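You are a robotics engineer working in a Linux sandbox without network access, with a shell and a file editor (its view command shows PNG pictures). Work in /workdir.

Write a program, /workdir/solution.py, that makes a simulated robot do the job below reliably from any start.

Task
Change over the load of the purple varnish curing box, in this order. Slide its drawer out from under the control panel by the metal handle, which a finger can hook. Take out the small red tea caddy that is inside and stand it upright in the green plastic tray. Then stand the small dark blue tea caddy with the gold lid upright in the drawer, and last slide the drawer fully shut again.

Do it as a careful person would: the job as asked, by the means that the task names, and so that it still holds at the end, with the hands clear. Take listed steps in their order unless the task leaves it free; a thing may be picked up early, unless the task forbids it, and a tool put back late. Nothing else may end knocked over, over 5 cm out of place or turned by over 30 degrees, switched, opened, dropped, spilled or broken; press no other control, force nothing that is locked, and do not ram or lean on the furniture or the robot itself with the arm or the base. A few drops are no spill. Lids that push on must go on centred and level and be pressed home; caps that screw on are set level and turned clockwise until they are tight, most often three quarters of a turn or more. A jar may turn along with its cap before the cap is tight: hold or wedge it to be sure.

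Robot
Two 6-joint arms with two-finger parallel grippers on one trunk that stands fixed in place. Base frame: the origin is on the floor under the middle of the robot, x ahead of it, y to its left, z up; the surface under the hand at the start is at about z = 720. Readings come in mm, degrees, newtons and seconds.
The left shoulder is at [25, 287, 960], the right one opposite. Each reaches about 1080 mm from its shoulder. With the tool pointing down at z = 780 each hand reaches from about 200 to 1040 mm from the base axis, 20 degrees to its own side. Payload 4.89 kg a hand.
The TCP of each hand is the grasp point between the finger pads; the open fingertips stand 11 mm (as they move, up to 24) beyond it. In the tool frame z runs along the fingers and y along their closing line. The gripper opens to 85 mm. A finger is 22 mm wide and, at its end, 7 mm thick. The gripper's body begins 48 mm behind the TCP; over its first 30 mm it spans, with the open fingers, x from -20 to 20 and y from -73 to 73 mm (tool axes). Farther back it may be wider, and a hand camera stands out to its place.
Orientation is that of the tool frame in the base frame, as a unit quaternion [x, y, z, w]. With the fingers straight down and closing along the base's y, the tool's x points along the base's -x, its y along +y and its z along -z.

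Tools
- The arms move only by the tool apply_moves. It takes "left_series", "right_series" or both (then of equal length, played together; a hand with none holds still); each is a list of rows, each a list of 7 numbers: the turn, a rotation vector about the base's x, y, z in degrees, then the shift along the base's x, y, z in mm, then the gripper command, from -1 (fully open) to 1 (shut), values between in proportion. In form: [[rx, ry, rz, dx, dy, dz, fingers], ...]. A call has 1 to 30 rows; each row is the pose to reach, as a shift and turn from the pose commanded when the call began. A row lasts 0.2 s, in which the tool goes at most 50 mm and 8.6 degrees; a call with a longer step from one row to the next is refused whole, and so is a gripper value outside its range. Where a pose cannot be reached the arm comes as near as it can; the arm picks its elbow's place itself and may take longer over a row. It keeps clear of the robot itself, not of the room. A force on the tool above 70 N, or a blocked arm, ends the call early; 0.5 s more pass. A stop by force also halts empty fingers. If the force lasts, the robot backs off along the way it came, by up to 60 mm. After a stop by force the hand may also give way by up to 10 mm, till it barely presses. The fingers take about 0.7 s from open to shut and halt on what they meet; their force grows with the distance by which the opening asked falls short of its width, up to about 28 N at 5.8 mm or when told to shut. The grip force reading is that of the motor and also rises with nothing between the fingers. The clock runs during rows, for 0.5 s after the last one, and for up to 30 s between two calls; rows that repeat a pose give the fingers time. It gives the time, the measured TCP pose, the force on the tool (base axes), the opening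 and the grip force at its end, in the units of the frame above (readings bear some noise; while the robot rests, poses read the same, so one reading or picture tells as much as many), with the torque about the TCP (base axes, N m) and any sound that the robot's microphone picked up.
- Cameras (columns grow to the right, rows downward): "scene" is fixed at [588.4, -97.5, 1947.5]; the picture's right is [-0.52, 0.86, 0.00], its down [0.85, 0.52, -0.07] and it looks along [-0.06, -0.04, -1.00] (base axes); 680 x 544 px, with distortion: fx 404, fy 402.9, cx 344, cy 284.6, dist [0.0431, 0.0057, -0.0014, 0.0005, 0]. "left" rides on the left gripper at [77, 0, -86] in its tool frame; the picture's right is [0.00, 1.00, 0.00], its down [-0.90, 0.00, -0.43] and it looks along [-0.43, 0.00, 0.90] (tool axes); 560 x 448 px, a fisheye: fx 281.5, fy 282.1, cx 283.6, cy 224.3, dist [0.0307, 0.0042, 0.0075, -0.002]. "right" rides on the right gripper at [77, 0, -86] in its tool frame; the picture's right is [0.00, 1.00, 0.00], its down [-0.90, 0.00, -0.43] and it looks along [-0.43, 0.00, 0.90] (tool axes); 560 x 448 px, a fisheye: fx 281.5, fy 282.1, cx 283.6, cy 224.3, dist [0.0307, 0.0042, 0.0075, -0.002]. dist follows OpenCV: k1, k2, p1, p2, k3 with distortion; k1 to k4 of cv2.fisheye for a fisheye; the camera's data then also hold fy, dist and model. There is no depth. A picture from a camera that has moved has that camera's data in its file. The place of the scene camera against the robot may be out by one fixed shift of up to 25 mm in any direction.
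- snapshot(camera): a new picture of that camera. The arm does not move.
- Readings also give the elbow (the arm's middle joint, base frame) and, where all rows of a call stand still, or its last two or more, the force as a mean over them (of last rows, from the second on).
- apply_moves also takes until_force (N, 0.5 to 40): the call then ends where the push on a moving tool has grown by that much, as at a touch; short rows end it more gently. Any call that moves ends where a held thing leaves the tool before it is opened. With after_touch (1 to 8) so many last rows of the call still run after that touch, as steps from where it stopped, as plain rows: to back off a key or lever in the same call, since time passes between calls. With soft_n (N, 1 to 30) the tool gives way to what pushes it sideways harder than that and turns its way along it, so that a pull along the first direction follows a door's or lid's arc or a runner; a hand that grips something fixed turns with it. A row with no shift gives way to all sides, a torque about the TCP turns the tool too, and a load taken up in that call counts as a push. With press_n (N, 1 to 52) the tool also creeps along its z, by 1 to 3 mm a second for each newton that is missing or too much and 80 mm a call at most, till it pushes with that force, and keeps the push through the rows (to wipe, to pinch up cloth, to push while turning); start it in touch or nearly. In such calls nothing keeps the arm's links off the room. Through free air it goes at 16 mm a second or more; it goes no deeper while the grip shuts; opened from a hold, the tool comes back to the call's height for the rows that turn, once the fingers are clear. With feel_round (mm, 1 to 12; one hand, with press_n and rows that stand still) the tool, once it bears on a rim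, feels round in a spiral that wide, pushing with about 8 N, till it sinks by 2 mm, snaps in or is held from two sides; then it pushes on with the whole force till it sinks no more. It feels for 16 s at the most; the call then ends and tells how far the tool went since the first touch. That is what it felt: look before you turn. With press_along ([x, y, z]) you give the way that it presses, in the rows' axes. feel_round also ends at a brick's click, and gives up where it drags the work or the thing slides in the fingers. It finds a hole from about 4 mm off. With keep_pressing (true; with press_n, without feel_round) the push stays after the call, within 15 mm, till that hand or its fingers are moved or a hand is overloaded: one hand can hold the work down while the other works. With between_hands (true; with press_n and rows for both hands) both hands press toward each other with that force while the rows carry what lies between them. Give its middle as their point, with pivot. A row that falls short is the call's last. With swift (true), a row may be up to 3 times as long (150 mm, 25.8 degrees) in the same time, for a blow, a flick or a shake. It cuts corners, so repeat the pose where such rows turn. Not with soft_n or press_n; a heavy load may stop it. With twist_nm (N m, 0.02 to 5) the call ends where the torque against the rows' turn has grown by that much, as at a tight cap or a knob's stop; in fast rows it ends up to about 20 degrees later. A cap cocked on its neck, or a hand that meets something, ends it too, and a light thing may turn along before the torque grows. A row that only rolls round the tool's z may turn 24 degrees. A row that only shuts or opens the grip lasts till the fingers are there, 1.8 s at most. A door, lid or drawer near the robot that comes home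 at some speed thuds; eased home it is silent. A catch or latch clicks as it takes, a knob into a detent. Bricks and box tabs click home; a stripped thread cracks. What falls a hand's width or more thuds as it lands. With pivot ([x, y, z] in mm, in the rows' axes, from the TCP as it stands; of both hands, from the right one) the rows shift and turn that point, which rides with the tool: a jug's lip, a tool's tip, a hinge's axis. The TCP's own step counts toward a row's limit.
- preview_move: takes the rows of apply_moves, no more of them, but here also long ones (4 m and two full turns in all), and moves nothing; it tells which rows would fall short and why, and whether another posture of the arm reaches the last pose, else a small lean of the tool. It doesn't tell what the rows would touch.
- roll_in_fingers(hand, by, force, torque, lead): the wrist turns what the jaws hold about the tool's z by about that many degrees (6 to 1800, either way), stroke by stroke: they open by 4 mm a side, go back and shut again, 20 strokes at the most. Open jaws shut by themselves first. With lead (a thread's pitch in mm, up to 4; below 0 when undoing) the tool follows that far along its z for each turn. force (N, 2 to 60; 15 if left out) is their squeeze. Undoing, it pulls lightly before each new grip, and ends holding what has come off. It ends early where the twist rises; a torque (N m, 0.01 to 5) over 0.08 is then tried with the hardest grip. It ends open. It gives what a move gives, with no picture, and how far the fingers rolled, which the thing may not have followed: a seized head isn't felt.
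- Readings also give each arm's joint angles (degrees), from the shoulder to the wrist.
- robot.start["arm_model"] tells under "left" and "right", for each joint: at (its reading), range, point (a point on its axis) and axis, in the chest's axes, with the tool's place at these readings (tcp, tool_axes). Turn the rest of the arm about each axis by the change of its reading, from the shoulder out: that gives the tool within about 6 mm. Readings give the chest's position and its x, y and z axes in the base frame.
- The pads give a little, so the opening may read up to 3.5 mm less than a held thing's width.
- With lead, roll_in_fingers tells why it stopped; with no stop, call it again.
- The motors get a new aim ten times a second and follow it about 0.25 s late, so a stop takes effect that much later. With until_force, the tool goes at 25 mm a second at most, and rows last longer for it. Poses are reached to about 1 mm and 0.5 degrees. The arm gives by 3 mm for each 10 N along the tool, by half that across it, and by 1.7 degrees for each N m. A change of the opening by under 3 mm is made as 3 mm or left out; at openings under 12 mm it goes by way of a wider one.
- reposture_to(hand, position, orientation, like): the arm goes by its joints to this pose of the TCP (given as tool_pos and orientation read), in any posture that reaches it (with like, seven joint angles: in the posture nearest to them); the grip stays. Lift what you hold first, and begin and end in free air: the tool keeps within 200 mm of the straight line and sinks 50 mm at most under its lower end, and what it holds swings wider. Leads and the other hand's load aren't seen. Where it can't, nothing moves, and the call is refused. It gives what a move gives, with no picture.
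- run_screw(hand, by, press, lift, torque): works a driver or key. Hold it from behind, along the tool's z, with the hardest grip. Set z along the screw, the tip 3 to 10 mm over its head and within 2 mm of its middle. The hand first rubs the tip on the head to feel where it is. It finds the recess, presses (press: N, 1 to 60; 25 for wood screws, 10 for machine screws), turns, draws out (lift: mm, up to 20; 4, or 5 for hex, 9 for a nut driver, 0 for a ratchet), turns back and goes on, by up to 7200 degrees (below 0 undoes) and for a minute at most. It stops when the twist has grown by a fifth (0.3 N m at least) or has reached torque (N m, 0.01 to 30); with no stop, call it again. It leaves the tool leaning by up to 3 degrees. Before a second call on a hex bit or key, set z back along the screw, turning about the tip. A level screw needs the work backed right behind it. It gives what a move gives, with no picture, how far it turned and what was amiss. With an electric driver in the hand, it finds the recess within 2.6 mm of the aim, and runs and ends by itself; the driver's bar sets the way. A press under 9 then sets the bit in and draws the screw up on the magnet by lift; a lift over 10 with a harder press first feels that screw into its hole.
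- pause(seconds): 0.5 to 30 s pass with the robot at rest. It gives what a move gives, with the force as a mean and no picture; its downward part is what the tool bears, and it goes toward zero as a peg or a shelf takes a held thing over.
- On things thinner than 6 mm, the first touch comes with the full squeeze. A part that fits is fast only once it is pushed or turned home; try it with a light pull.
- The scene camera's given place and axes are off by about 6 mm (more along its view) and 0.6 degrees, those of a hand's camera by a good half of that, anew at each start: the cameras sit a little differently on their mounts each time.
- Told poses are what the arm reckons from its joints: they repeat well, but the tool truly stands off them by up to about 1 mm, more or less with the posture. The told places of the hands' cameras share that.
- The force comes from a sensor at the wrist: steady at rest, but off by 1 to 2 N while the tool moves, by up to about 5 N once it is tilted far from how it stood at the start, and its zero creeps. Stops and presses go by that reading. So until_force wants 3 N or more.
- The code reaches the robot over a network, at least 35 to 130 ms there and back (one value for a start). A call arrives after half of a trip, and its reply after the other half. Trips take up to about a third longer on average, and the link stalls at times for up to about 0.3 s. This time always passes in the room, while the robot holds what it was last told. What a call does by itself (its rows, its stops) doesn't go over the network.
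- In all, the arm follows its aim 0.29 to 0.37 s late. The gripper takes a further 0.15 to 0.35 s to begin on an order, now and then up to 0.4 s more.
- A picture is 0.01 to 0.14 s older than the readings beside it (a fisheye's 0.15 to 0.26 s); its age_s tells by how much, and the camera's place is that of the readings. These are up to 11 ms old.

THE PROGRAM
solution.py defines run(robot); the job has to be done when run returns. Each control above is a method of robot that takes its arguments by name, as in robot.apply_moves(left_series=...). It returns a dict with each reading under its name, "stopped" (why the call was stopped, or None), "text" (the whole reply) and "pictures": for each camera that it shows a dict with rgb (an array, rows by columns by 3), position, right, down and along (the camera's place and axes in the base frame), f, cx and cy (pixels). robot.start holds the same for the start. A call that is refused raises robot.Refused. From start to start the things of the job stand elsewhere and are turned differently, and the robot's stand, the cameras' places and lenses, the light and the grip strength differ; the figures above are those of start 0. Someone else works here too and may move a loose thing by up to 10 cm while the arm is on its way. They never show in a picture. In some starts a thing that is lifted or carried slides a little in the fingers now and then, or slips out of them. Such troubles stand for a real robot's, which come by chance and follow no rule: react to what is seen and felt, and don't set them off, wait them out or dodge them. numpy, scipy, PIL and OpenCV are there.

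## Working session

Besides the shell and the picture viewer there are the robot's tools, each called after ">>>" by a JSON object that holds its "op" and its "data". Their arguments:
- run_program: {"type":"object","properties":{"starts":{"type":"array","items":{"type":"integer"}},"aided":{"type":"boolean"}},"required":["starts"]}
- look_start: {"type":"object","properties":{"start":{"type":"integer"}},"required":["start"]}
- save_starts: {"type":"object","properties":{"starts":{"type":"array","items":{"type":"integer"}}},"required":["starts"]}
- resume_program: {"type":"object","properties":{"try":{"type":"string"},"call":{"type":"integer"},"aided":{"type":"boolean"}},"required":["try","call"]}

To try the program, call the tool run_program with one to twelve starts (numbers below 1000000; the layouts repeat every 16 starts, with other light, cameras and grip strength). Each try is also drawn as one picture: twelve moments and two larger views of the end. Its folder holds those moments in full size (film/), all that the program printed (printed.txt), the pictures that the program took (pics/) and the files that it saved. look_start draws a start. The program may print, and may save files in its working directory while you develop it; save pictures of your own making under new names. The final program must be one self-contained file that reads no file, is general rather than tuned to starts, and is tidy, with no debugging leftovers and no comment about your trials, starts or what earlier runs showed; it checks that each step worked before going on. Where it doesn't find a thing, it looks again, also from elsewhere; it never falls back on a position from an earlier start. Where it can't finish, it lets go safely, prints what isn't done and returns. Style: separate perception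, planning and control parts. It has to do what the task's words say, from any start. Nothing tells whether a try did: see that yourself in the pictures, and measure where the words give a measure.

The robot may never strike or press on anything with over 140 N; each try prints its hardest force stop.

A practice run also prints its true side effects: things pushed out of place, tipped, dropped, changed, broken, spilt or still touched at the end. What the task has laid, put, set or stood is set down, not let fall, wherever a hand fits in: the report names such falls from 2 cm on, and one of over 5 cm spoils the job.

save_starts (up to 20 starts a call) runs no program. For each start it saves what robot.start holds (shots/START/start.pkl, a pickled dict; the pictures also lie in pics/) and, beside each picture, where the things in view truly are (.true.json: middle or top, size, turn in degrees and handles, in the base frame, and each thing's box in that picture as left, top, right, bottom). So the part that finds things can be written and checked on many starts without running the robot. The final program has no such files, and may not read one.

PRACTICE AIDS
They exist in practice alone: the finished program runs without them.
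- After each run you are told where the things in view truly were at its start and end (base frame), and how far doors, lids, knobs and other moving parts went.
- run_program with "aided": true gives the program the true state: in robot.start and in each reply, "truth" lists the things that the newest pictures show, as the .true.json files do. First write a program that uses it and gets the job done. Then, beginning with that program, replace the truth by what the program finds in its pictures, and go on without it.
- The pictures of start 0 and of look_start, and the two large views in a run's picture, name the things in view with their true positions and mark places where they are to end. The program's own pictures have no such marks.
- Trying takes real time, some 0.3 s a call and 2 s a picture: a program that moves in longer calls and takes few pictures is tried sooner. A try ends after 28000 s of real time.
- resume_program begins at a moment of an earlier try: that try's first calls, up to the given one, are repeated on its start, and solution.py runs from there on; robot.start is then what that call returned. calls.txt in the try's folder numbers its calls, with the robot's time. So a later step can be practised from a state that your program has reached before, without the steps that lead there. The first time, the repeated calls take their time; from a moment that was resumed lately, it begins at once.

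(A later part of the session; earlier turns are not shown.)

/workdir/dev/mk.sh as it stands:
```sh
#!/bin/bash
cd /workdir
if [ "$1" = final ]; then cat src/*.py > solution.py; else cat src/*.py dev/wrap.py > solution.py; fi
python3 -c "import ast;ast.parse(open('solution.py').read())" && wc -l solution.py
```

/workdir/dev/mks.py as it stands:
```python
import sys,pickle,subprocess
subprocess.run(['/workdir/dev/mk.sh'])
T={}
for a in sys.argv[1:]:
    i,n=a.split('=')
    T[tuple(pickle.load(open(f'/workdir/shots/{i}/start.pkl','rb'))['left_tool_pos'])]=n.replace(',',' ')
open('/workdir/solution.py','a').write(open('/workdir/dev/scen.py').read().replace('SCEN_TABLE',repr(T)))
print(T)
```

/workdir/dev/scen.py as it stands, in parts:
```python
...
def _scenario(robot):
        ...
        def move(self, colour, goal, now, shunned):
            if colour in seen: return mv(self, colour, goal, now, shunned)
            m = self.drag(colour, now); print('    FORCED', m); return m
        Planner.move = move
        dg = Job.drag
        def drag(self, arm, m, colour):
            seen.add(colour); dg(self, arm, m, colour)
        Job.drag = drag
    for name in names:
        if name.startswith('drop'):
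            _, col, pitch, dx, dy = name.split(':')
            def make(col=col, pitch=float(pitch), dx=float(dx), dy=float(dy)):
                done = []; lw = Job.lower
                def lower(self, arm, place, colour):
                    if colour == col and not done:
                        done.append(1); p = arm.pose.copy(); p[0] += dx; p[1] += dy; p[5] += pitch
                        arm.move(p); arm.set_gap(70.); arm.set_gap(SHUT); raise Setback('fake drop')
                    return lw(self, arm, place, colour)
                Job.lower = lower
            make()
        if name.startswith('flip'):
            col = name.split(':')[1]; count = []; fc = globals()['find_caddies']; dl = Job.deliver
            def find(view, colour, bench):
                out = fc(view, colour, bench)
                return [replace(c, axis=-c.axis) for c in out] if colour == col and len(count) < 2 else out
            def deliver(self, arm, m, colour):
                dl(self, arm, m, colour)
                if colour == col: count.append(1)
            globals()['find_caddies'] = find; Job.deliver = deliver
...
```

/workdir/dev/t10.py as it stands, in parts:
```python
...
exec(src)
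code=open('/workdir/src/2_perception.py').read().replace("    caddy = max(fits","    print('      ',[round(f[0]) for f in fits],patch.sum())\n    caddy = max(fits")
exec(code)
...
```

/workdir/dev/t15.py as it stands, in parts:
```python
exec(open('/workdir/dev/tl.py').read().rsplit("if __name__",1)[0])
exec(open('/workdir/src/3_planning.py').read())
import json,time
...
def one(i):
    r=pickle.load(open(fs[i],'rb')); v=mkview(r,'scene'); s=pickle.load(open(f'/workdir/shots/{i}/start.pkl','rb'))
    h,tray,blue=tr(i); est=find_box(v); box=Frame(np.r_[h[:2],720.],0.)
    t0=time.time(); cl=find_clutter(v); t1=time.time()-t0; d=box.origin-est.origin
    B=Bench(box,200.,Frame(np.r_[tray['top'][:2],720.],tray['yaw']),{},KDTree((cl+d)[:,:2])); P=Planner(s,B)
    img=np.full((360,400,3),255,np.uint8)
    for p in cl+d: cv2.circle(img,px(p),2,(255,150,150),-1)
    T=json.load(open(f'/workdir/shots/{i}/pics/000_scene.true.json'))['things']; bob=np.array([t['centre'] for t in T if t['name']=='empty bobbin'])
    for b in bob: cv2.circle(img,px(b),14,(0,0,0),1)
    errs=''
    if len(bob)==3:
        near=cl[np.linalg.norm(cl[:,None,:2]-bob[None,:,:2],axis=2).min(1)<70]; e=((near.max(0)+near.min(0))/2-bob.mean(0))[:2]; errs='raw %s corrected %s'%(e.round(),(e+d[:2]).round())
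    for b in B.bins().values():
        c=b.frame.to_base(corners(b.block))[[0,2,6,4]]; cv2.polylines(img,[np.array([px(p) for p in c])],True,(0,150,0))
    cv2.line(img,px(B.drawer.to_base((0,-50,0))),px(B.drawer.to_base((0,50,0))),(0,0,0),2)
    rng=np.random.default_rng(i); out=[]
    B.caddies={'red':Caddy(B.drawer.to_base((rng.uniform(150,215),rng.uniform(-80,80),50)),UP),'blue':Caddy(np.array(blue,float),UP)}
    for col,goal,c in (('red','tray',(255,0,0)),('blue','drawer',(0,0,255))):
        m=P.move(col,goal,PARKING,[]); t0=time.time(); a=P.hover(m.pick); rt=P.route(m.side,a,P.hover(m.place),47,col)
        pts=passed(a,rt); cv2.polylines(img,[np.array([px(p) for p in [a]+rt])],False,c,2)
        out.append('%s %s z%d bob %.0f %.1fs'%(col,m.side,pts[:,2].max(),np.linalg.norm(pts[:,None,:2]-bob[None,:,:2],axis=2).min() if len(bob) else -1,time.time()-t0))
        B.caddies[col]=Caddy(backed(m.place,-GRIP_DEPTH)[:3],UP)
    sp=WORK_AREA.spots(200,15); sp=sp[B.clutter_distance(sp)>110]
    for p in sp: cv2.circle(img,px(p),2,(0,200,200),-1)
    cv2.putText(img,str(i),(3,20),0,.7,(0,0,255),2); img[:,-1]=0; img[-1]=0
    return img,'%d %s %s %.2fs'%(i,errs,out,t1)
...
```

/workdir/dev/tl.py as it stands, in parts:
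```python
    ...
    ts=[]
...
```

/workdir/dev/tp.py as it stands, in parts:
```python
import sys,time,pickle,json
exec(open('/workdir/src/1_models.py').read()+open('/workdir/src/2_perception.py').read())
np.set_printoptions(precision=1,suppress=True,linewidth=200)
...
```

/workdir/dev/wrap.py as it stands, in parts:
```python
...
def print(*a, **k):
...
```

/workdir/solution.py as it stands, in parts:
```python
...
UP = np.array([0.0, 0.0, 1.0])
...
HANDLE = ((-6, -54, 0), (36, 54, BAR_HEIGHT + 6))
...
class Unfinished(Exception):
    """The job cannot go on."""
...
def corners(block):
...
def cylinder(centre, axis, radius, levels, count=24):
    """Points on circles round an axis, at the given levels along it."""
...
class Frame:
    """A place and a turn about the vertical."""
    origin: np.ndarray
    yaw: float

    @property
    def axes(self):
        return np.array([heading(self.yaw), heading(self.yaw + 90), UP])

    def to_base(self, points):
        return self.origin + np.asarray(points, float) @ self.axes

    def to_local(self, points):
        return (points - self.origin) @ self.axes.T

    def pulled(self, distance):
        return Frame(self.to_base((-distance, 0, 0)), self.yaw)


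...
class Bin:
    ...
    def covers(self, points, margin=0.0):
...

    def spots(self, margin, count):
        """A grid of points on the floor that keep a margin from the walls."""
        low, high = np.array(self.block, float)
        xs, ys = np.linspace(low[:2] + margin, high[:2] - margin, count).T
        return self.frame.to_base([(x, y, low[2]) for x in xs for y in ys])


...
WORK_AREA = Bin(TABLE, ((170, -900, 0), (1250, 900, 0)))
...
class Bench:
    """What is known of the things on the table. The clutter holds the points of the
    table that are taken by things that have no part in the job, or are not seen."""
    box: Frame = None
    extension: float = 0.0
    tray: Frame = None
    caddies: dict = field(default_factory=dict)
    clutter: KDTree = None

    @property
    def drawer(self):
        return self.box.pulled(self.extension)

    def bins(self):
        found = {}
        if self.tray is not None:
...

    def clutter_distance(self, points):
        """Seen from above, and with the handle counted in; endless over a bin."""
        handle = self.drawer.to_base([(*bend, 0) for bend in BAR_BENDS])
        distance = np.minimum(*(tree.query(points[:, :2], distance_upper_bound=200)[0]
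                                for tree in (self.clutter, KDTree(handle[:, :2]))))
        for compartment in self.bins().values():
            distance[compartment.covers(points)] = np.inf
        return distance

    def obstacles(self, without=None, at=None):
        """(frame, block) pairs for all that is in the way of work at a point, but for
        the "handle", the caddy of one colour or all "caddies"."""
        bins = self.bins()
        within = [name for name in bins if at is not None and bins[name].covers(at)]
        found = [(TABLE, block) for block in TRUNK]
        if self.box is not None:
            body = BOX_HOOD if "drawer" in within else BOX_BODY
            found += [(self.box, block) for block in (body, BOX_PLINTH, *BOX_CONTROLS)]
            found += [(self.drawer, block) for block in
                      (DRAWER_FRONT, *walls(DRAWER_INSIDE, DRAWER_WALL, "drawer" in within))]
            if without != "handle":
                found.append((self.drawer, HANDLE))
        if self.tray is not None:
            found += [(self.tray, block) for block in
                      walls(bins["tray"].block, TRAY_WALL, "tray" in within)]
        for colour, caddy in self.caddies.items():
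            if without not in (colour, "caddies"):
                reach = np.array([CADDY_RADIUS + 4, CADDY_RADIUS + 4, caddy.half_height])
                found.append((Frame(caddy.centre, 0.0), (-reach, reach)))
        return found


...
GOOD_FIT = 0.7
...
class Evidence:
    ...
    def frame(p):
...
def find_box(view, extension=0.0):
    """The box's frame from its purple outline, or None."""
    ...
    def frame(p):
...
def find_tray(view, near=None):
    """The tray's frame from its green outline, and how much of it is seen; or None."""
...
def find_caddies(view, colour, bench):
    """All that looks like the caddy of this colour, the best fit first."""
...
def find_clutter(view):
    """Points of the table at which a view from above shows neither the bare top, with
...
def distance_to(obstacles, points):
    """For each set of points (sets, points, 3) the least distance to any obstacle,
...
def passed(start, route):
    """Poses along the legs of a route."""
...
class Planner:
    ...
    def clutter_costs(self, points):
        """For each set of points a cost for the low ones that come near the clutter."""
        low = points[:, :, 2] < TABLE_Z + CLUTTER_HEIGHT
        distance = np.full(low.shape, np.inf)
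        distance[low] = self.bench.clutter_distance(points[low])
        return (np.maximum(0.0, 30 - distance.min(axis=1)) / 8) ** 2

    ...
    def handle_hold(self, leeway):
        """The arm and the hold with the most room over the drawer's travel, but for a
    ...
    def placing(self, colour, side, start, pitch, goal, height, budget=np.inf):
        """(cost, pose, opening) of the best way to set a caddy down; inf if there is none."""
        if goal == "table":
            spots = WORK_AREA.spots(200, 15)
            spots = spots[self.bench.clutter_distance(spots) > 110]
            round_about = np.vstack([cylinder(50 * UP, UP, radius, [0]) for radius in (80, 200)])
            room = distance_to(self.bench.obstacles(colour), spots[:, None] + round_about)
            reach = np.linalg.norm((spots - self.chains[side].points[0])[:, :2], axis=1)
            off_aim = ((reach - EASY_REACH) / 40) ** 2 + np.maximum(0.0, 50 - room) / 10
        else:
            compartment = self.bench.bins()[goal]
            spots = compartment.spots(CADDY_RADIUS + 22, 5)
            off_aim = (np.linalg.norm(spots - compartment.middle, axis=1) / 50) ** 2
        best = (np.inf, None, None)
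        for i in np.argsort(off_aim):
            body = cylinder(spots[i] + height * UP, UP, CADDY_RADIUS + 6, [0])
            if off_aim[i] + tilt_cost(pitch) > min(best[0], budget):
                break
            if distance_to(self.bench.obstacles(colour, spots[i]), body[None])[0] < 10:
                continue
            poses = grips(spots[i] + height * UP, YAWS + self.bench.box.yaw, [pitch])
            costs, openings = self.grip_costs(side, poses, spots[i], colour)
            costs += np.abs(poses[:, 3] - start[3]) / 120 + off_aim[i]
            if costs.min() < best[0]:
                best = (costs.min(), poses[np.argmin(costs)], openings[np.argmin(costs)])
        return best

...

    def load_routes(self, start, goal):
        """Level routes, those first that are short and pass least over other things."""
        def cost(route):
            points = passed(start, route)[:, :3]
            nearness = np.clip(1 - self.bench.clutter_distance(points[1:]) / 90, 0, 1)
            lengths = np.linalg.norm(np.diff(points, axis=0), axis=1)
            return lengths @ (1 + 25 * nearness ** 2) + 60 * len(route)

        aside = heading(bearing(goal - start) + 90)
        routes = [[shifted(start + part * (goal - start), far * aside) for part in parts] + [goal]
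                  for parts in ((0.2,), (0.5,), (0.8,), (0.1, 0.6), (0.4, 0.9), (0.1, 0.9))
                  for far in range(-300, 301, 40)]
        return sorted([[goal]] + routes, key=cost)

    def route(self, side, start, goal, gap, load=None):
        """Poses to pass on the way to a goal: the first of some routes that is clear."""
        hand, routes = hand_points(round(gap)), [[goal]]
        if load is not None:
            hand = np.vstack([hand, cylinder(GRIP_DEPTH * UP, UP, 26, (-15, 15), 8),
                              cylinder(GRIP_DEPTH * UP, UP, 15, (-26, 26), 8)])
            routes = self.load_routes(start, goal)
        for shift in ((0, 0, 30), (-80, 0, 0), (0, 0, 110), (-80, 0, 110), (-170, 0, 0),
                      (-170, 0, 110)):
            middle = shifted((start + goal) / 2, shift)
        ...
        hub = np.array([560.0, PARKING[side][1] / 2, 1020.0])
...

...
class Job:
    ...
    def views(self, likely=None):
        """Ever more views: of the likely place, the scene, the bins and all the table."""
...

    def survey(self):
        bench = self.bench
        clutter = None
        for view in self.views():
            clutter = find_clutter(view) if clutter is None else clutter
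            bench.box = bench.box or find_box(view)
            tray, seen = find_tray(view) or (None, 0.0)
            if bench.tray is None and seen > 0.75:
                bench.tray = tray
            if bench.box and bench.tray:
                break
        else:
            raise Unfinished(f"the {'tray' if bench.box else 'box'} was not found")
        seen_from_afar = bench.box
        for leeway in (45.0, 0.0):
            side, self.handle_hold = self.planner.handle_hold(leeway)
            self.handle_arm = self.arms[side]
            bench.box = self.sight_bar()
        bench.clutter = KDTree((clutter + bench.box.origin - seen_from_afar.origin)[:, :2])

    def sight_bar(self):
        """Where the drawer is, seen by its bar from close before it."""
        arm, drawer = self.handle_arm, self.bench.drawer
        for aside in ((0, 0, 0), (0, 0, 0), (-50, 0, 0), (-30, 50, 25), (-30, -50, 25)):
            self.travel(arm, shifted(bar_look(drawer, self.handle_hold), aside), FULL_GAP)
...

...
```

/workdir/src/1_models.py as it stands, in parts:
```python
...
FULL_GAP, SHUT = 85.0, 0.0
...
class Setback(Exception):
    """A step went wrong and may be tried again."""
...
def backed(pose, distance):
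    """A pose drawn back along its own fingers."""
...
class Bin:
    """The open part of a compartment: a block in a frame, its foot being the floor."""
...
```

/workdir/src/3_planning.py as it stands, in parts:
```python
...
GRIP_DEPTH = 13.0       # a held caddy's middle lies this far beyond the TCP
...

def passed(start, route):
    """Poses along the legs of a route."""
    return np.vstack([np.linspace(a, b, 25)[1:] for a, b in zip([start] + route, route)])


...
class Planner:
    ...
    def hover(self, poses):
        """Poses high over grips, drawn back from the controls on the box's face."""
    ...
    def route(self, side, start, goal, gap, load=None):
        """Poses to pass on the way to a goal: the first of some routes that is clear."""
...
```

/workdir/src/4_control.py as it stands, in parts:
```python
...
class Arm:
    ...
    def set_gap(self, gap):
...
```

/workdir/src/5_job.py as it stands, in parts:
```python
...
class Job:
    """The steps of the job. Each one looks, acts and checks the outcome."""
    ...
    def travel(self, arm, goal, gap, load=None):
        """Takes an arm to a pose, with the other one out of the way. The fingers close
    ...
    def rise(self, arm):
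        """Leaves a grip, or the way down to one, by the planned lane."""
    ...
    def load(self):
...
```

View /workdir/dev/v.png

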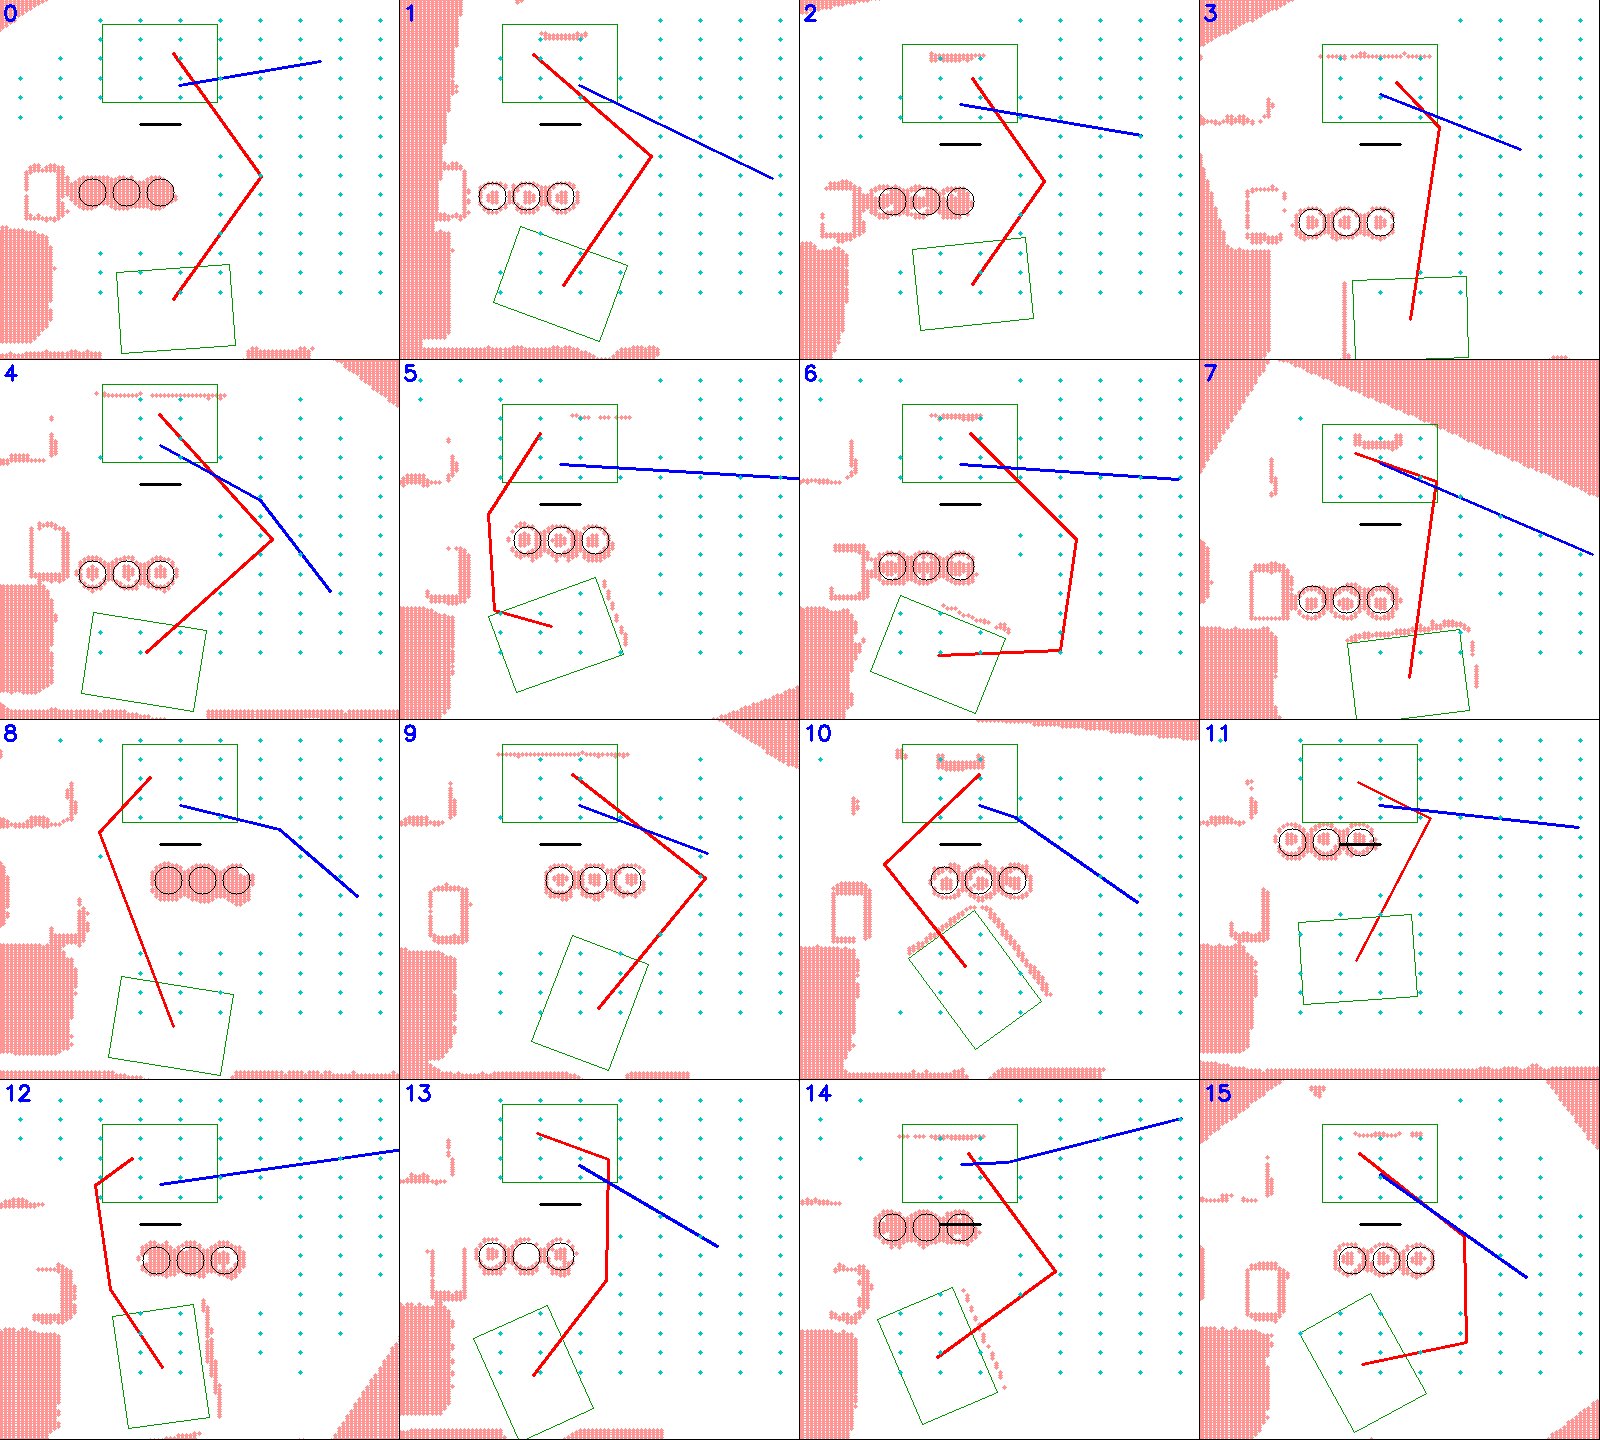

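```bash
cd /workdir && python3 - <<'EOF'
def sub(f, a, b):
    s=open(f).read(); assert s.count(a)==1,(f,a,s.count(a)); open(f,'w').write(s.replace(a,b))
M,P,L,C,J=['src/%s.py'%n for n in ('1_models','2_perception','3_planning','4_control','5_job')]
s=open(M).read(); i=s.index('    def clutter_distance('); j=s.index('    def obstacles(')
open(M,'w').write(s[:i]+'''    def clutter_map(self, more=()):
        """Tells distances, seen from above, from the clutter beside the bins and from
        some more sets of points."""
        beside = ~np.any([b.covers(self.clutter) for b in self.bins().values()], axis=0)
        tree = KDTree(np.vstack([self.clutter[beside], *more])[:, :2])
        return lambda points: tree.query(points[:, :2], distance_upper_bound=200)[0]

'''+s[j:])
sub(M,"clutter: KDTree = None","clutter: np.ndarray = None")
sub(M,'''    def spots(self, margin, count):''','''    @property
    def rim(self):
        ring = self.frame.to_base(corners(self.block)[[1, 3, 7, 5]])
        return np.linspace(ring, np.roll(ring, 1, axis=0), 20).reshape(-1, 3)

    def spots(self, margin, count):''')
sub(L,"self.bench.clutter_distance(points[low])","self.bench.clutter_map()(points[low])")
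sub(L,'''            spots = WORK_AREA.spots(200, 15)
            spots = spots[self.bench.clutter_distance(spots) > 110]
            round_about = np.vstack([cylinder(50 * UP, UP, radius, [0]) for radius in (80, 200)])
            room = distance_to(self.bench.obstacles(colour), spots[:, None] + round_about)
''','''            spots, obstacles = WORK_AREA.spots(200, 15), self.bench.obstacles(colour)
            spots = spots[(self.bench.clutter_map()(spots) > 110)
                          & (distance_to(obstacles, spots[:, None]) > 90)]
            round_about = np.vstack([cylinder(50 * UP, UP, radius, [0]) for radius in (80, 200)])
            room = distance_to(obstacles, spots[:, None] + round_about)
''')
sub(L,'''    def load_routes(self, start, goal):
        """Level routes, those first that are short and pass least over other things."""
        def cost(route):
            points = passed(start, route)[:, :3]
            nearness = np.clip(1 - self.bench.clutter_distance(points[1:]) / 90, 0, 1)
            lengths = np.linalg.norm(np.diff(points, axis=0), axis=1)
            return lengths @ (1 + 25 * nearness ** 2) + 60 * len(route)
''','''    def load_routes(self, start, goal, load):
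        """Level routes, those first that are short and pass least over other things."""
        bench = self.bench
        others = [caddy.points() for colour, caddy in bench.caddies.items() if colour != load]
        from_things = bench.clutter_map([bench.drawer.to_base(corners(HANDLE)), *others])
        from_rims = bench.clutter_map([compartment.rim for compartment in bench.bins().values()])

        def cost(route):
            points = passed(start, route)[:, :3]
            nearness = np.maximum(1 - from_things(points[1:]) / 90, 1 - from_rims(points[1:]) / 50)
            lengths = np.linalg.norm(np.diff(points, axis=0), axis=1)
            return lengths @ (1 + 25 * nearness.clip(0) ** 2) + 60 * len(route)
''')
sub(L,"self.load_routes(start, goal)","self.load_routes(start, goal, load)")
s=open(J).read(); i=s.index('    def survey('); j=s.index('    def sight_bar(')
open(J,'w').write(s[:i]+'''    def survey(self):
        """Finds the box and the tray, and notes what else stands on the table."""
        bench, scene = self.bench, self.scene()
        for view in itertools.chain([scene], self.views()):
            bench.box = bench.box or find_box(view)
            tray, seen = find_tray(view) or (None, 0.0)
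            if bench.tray is None and seen > 0.75:
                bench.tray = tray
            if bench.box and bench.tray:
                break
        else:
            raise Unfinished(f"the {'tray' if bench.box else 'box'} was not found")
        seen_from_afar = bench.box
        for leeway in (45.0, 0.0):
            side, self.handle_hold = self.planner.handle_hold(leeway)
            self.handle_arm = self.arms[side]
            bench.box = self.sight_bar()
        scene.position += bench.box.origin - seen_from_afar.origin
        bench.clutter = find_clutter(scene)
        for caddy in find_caddies(scene, "blue", bench)[:1]:
            if caddy.fit > GOOD_FIT:
                bench.caddies["blue"] = caddy

'''+s[j:])
EOF
dev/mk.sh final; awk 'length>100' solution.py
sed -i 's/{},KDTree((cl+d)\[:,:2\]))/{},cl+d)/; s/sp=sp\[B.clutter_distance(sp)>110\]/sp=sp[(B.clutter_map()(sp)>110)\&(distance_to(B.obstacles(),sp[:,None])>90)]/' dev/t15.py
sed -i "s/    cv2.putText(img,str(i)/    v.position+=d; out.append([((c.centre-blue)[:2],round(c.fit,2),bool(c.colour_seen)) for c in find_caddies(v,'blue',replace(B,extension=0.,caddies={}))])\n&/" dev/t15.py; python3 dev/t15.py
```

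```text
1613 solution.py
0 raw [-13.  16.] corrected [-2. 12.] ['red left z900 bob 142 0.0s', 'blue right z900 bob 271 0.0s', [(array([2., 7.]), np.float64(0.77), False)]] 0.02s
1 raw [2. 1.] corrected [-8. 12.] ['red left z900 bob 131 0.1s', 'blue right z900 bob 283 0.0s', [(array([-0.6, -4.1]), np.float64(0.73), True)]] 0.03s
2 raw [-2.  6.] corrected [-7. 32.] ['red left z900 bob 127 0.1s', 'blue right z900 bob 241 0.1s', [(array([-9. ,  9.7]), np.float64(0.83), False), (array([-139.3,  998.4]), np.float64(0.5), False)]] 0.03s
3 raw [ 3. 16.] corrected [-4.  9.] ['red right z900 bob 123 0.1s', 'blue right z900 bob 320 0.1s', [(array([-1.3,  2.2]), np.float64(0.75), False)]] 0.02s
4 raw [-3. 16.] corrected [-1.  9.] ['red left z900 bob 113 0.1s', 'blue left z900 bob 129 0.1s', [(array([-2.9, -5.3]), np.float64(0.79), False), (array([154.5, 935.5]), np.float64(0.61), False), (array([-346.1,   64.7]), np.float64(0.54), True)]] 0.02s
5 raw [27. -1.] corrected [-8.  2.] ['red left z900 bob 94 0.0s', 'blue right z900 bob 188 0.1s', [(array([-12.4,  -8.2]), np.float64(0.8), True), (array([-173.3, 1210.5]), np.float64(0.58), False)]] 0.02s
6 raw [ 6. 11.] corrected [-10.  16.] ['red left z900 bob 218 0.1s', 'blue right z900 bob 255 0.1s', [(array([-4.2, -6.1]), np.float64(0.77), False)]] 0.02s
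7 raw [ 6. 16.] corrected [-6.  0.] ['red left z900 bob 130 0.1s', 'blue right z900 bob 312 0.1s', [(array([-9.5, -9.3]), np.float64(0.85), False), (array([-190.1, 1207.8]), np.float64(0.59), True), (array([ -57.9, 1050.5]), np.float64(0.52), False)]] 0.02s
8 raw [16. -3.] corrected [-9.  1.] ['red right z900 bob 116 0.1s', 'blue right z900 bob 189 0.0s', [(array([-8.1, -1.2]), np.float64(0.69), False), (array([ 18.5, 973.3]), np.float64(0.6), False)]] 0.02s
9 raw [-11.  -2.] corrected [-6. -4.] ['red left z900 bob 157 0.1s', 'blue right z900 bob 180 0.1s', [(array([ 0.5, -7.8]), np.float64(0.76), False), (array([-98.1, 890. ]), np.float64(0.58), False)]] 0.06s
10 raw [-11.  -4.] corrected [-2. -5.] ['red right z900 bob 135 0.1s', 'blue right z900 bob 187 0.1s', [(array([ -2.6, -12.1]), np.float64(0.78), True), (array([  7. , 961.1]), np.float64(0.56), False)]] 0.02s
11 raw [-22.  -4.] corrected [1. 1.] ['red left z900 bob 129 0.2s', 'blue right z900 bob 104 0.0s', [(array([ 6.7, -2.2]), np.float64(0.71), False), (array([-157.9, 1062.6]), np.float64(0.58), False)]] 0.06s
12 raw [12.  2.] corrected [-2. -0.] ['red left z900 bob 115 0.0s', 'blue right z900 bob 188 0.0s', [(array([12.1, -7. ]), np.float64(0.81), True)]] 0.02s
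13 raw [-20.   6.] corrected [-2. -1.] ['red left z900 bob 118 0.1s', 'blue right z900 bob 234 0.0s', [(array([-0.3, -0.4]), np.float64(0.7), False), (array([ -4.9, 912.8]), np.float64(0.56), False)]] 0.02s
14 raw [ 8. 11.] corrected [-5. -4.] ['red left z900 bob 115 0.0s', 'blue right z900 bob 158 0.1s', [(array([ 2.4, -2.9]), np.float64(0.7), False), (array([-391.7, 1084.1]), np.float64(0.55), False)]] 0.02s
15 raw [-9.  1.] corrected [-3.  6.] ['red left z900 bob 103 0.1s', 'blue right z900 bob 191 0.1s', [(array([-1.6,  5.2]), np.float64(0.8), False), (array([ 18.8, 894.1]), np.float64(0.56), False)]] 0.02s
```

View /workdir/dev/v.png

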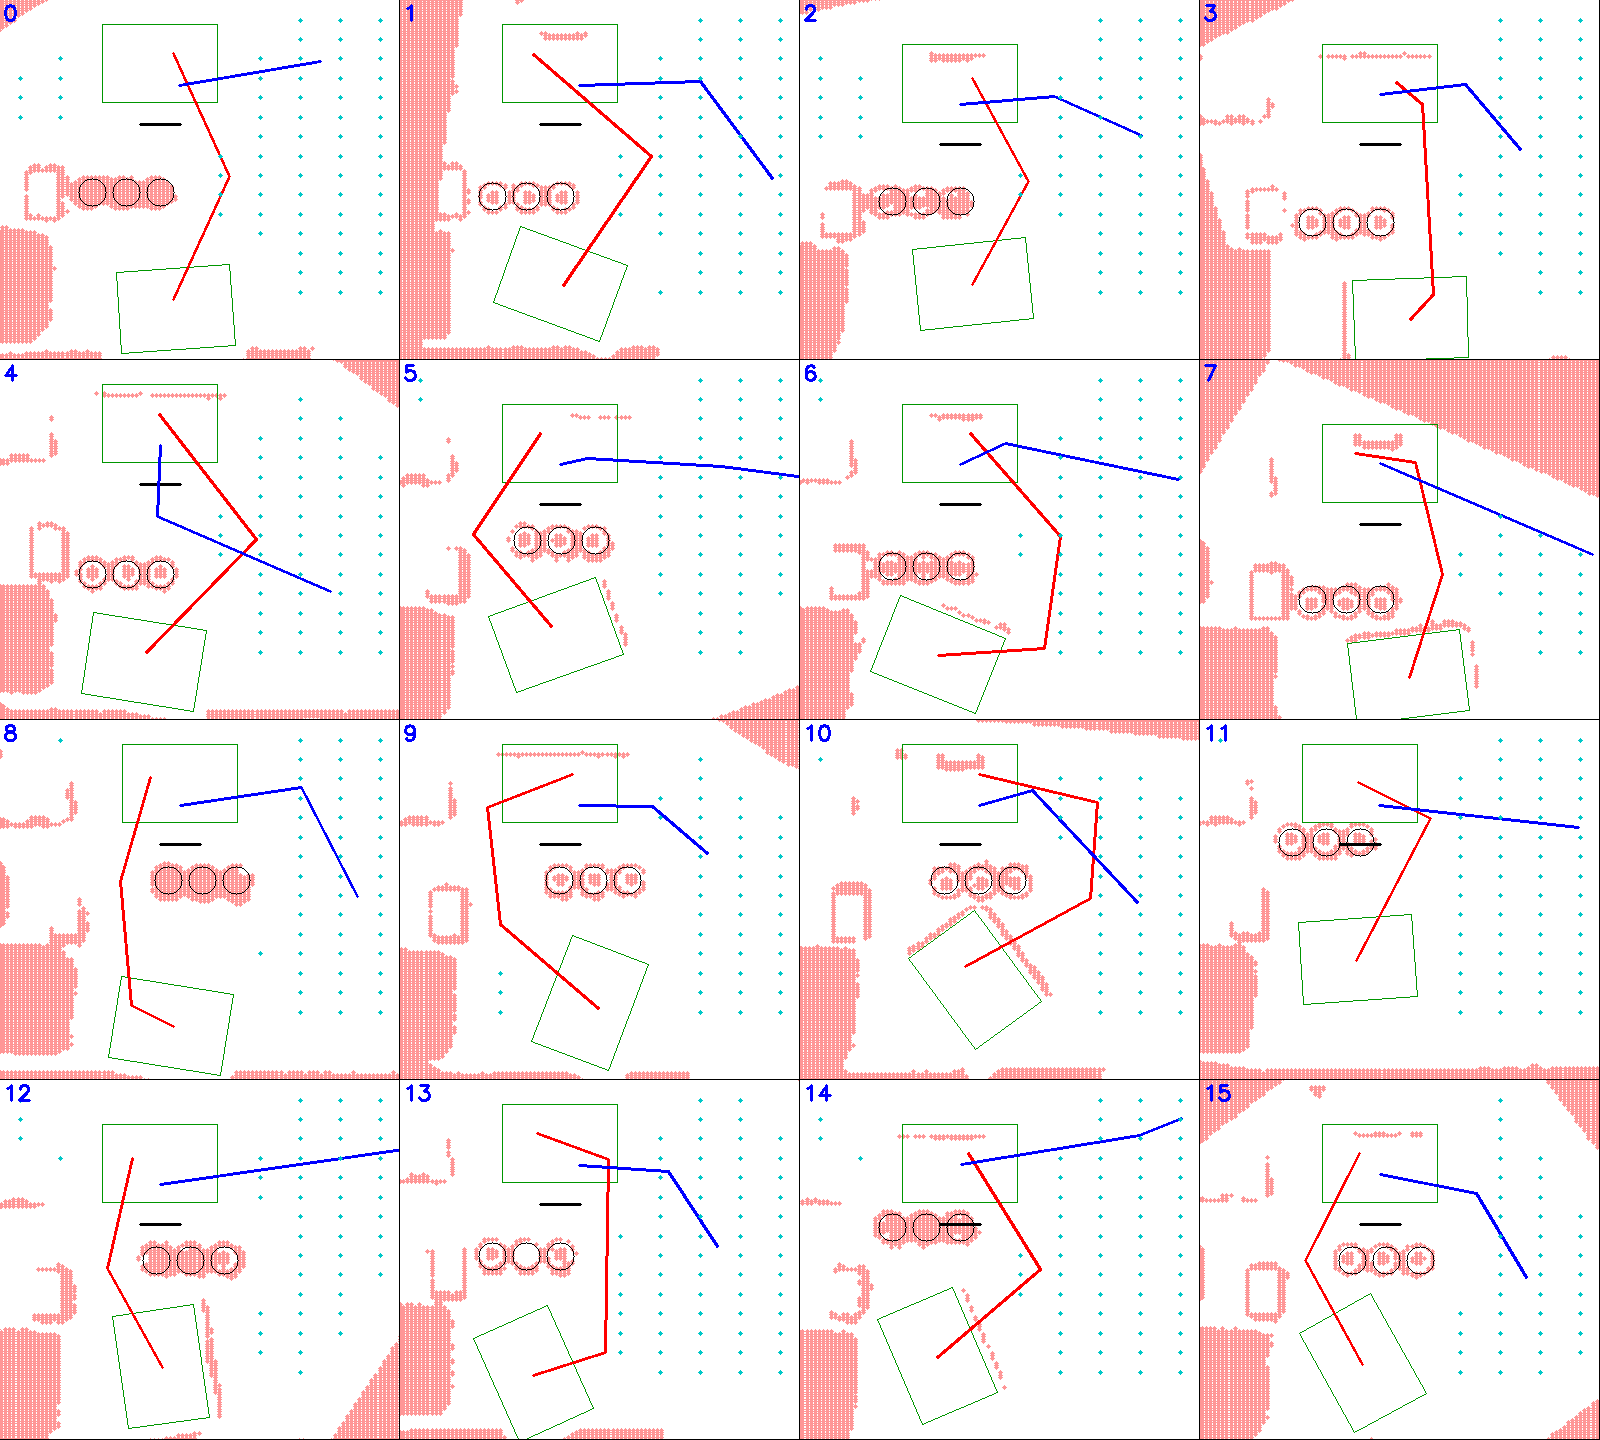

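```bash
cd /workdir && python3 - <<'EOF'
def sub(f, a, b):
    s=open(f).read(); assert s.count(a)==1,(f,a,s.count(a)); open(f,'w').write(s.replace(a,b))
M,P,L,C,J=['src/%s.py'%n for n in ('1_models','2_perception','3_planning','4_control','5_job')]
sub(L,"bench.drawer.to_base(corners(HANDLE))","Bin(bench.drawer, HANDLE).rim")
sub(L,'''def passed(start, route):
    """Poses along the legs of a route."""
    return np.vstack([np.linspace(a, b, 25)[1:]''','''def passed(start, route, count=25):
    """Poses along the legs of a route."""
    return np.vstack([np.linspace(a, b, count)[1:]''')
sub(L,"points = passed(start, route)[:, :3]","points = passed(start, route, 80)[:, :3]")
sub(L,"+ 60 * len(route)","+ 100 * len(route)")
sub(J,'''            if caddy.fit > GOOD_FIT:
                bench.caddies["blue"] = caddy
''','''            bench.caddies["blue"] = caddy
''')
sub('dev/scen.py','''        if name.startswith('drop'):
            _, col, pitch, dx, dy = name.split(':')
            def make(col=col, pitch=float(pitch), dx=float(dx), dy=float(dy)):
                done = []; lw = Job.lower
                def lower(self, arm, place, colour):
                    if colour == col and not done:
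                        done.append(1); p = arm.pose.copy(); p[0] += dx; p[1] += dy; p[5] += pitch
                        arm.move(p); arm.set_gap(70.); arm.set_gap(SHUT); raise Setback('fake drop')
                    return lw(self, arm, place, colour)
                Job.lower = lower
            make()
''','''        if name.startswith('drop'):
            _, col, pitch, x, y = name.split(':')
            def make(col=col, pitch=float(pitch), x=float(x), y=float(y)):
                done = []; dl = Job.deliver
                def deliver(self, arm, m, colour):
                    if colour == col and not done:
                        done.append(1); self.rise(arm); p = self.planner.hover(m.place); p[5] = m.pick[5] + pitch
                        p[:2] += np.array([x, y]) - backed(p, -GRIP_DEPTH)[:2]
                        self.travel(arm, p, SHUT, colour); arm.set_gap(70.); arm.set_gap(SHUT); raise Setback('fake drop')
                    return dl(self, arm, m, colour)
                Job.deliver = deliver
            make()
''')
EOF
dev/mk.sh final; python3 dev/t15.py | cut -c1-110; python3 - <<'EOF'
import json
for i in range(16):
    T=json.load(open(f'/workdir/shots/{i}/pics/000_scene.true.json'))['things']
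    print(i,[t['handles'][0][:2] for t in T if t['name']=='varnish curing box drawer'],[t['centre'][:2] for t in T if t['name']=='empty bobbin'],[(t['top'][:2],t['yaw']) for t in T if t['name']=='pass tray'],[t['centre'][:2] for t in T if t['name']=='small tea caddy'])
EOF
```

```text
1612 solution.py
0 raw [-13.  16.] corrected [-2. 12.] ['red left z900 bob 124 0.1s', 'blue right z900 bob 271 0.1s', [(array([
1 raw [2. 1.] corrected [-8. 12.] ['red left z900 bob 131 0.1s', 'blue right z900 bob 283 0.1s', [(array([-0.6
2 raw [-2.  6.] corrected [-7. 32.] ['red left z900 bob 127 0.1s', 'blue right z900 bob 241 0.1s', [(array([-9
3 raw [ 3. 16.] corrected [-4.  9.] ['red right z900 bob 123 0.1s', 'blue right z900 bob 320 0.1s', [(array([-
4 raw [-3. 16.] corrected [-1.  9.] ['red left z900 bob 113 0.1s', 'blue left z900 bob 259 0.3s', [(array([-2.
5 raw [27. -1.] corrected [-8.  2.] ['red left z900 bob 94 0.1s', 'blue right z900 bob 183 0.1s', [(array([-12
6 raw [ 6. 11.] corrected [-10.  16.] ['red left z900 bob 218 0.1s', 'blue right z900 bob 255 0.1s', [(array([
7 raw [ 6. 16.] corrected [-6.  0.] ['red left z900 bob 130 0.1s', 'blue right z900 bob 312 0.1s', [(array([-9
8 raw [16. -3.] corrected [-9.  1.] ['red right z900 bob 116 0.1s', 'blue right z900 bob 189 0.1s', [(array([-
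9 raw [-11.  -2.] corrected [-6. -4.] ['red left z900 bob 157 0.1s', 'blue right z900 bob 190 0.1s', [(array([
10 raw [-11.  -4.] corrected [-2. -5.] ['red right z900 bob 135 0.1s', 'blue right z900 bob 162 0.1s', [(array
11 raw [-22.  -4.] corrected [1. 1.] ['red left z900 bob 129 0.2s', 'blue right z900 bob 104 0.1s', [(array([ 
12 raw [12.  2.] corrected [-2. -0.] ['red left z900 bob 115 0.1s', 'blue right z900 bob 188 0.1s', [(array([1
13 raw [-20.   6.] corrected [-2. -1.] ['red left z900 bob 118 0.1s', 'blue right z900 bob 234 0.1s', [(array(
14 raw [ 8. 11.] corrected [-5. -4.] ['red left z900 bob 115 0.1s', 'blue right z900 bob 158 0.1s', [(array([ 
15 raw [-9.  1.] corrected [-3.  6.] ['red left z900 bob 103 0.2s', 'blue right z900 bob 191 0.1s', [(array([-
0 [[989.0, 50.0]] [[620.0, 135.0], [620.0, 220.0], [620.0, 50.0]] [([328.0, 11.0], -86.0)] [[948.0, -352.0]]
1 [[989.0, 50.0]] [[608.0, 135.0], [608.0, 220.0], [608.0, 50.0]] [([390.0, 49.0], 70.0)] [[657.0, -482.0]]
2 [[939.0, 50.0]] [[597.0, 220.0], [597.0, 135.0], [597.0, 50.0]] [([390.0, 17.0], 96.0)] [[1021.0, -17.0], [763.0, -404.0]]
3 [[939.0, 0.0]] [[544.0, 170.0], [544.0, 85.0], [544.0, 0.0]] [([303.0, -77.0], 92.0)] [[1020.0, -43.0], [727.0, -352.0]]
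4 [[989.0, 50.0]] [[565.0, 220.0], [565.0, 135.0], [565.0, 50.0]] [([345.0, 91.0], 81.0)] [[524.0, -375.0]]
5 [[939.0, 50.0]] [[650.0, 131.0], [650.0, 46.0], [650.0, -39.0]] [([412.0, 60.0], 110.0)] [[800.0, -622.0]]
6 [[939.0, 50.0]] [[583.0, 220.0], [583.0, 135.0], [583.0, 50.0]] [([363.0, 105.0], -112.0)] [[1133.0, -22.0], [803.0, -496.0]]
7 [[889.0, 0.0]] [[502.0, 85.0], [502.0, 170.0], [502.0, 0.0]] [([308.0, -71.0], -83.0)] [[1059.0, -52.0], [614.0, -530.0]]
8 [[989.0, 0.0]] [[700.0, -142.0], [700.0, -57.0], [700.0, 28.0]] [([335.0, 22.0], -99.0)] [[660.0, -444.0]]
9 [[989.0, 50.0]] [[700.0, 52.0], [700.0, -33.0], [700.0, -118.0]] [([392.0, -26.0], 159.0)] [[1098.0, -11.0], [768.0, -319.0]]
10 [[989.0, 50.0]] [[700.0, -81.0], [700.0, 89.0], [700.0, 4.0]] [([450.0, 12.0], -144.0)] [[1128.0, 125.0], [646.0, -394.0]]
11 [[989.0, 50.0]] [[795.0, 135.0], [795.0, 220.0], [795.0, 50.0]] [([501.0, 56.0], -86.0)] [[834.0, -495.0]]
12 [[939.0, 50.0]] [[650.0, 58.0], [650.0, -27.0], [650.0, -112.0]] [([383.0, 47.0], 8.0)] [[931.0, -577.0]]
13 [[989.0, 50.0]] [[658.0, 220.0], [658.0, 135.0], [658.0, 50.0]] [([366.0, 116.0], -156.0)] [[1116.0, 103.0], [687.0, -344.0]]
14 [[939.0, 50.0]] [[732.0, 135.0], [732.0, 220.0], [732.0, 50.0]] [([410.0, 106.0], -157.0)] [[1008.0, -504.0]]
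15 [[939.0, 0.0]] [[650.0, 69.0], [650.0, -16.0], [650.0, -101.0]] [([392.0, 43.0], -151.0)] [[607.0, -365.0]]
```

```bash
cd /workdir && python3 dev/mks.py 9=drop:red:0:700:-33 1=drop:red:0:655:50 3=drop:blue:0:860:-150 12=drop:red:0:750:50 13=drop:red:0:826:-50 10=drop:red:0:512:-74 2=drag 0=flip:blue 14=drop:blue:-60:750:-350
```

```text
1655 solution.py
{(538.6, 153.1, 987.2): 'drop:red:0:700:-33', (537.7, 159.2, 1041.3): 'drop:red:0:655:50', (532.0, 177.3, 1003.1): 'drop:blue:0:860:-150', (536.9, 160.2, 993.6): 'drop:red:0:750:50', (642.4, 304.5, 1064.4): 'drop:red:0:826:-50', (678.1, 316.2, 1071.4): 'drop:red:0:512:-74', (562.6, 213.2, 1038.4): 'drag', (538.6, 155.8, 1012.1): 'flip:blue', (538.6, 155.6, 1054.6): 'drop:blue:-60:750:-350'}
```

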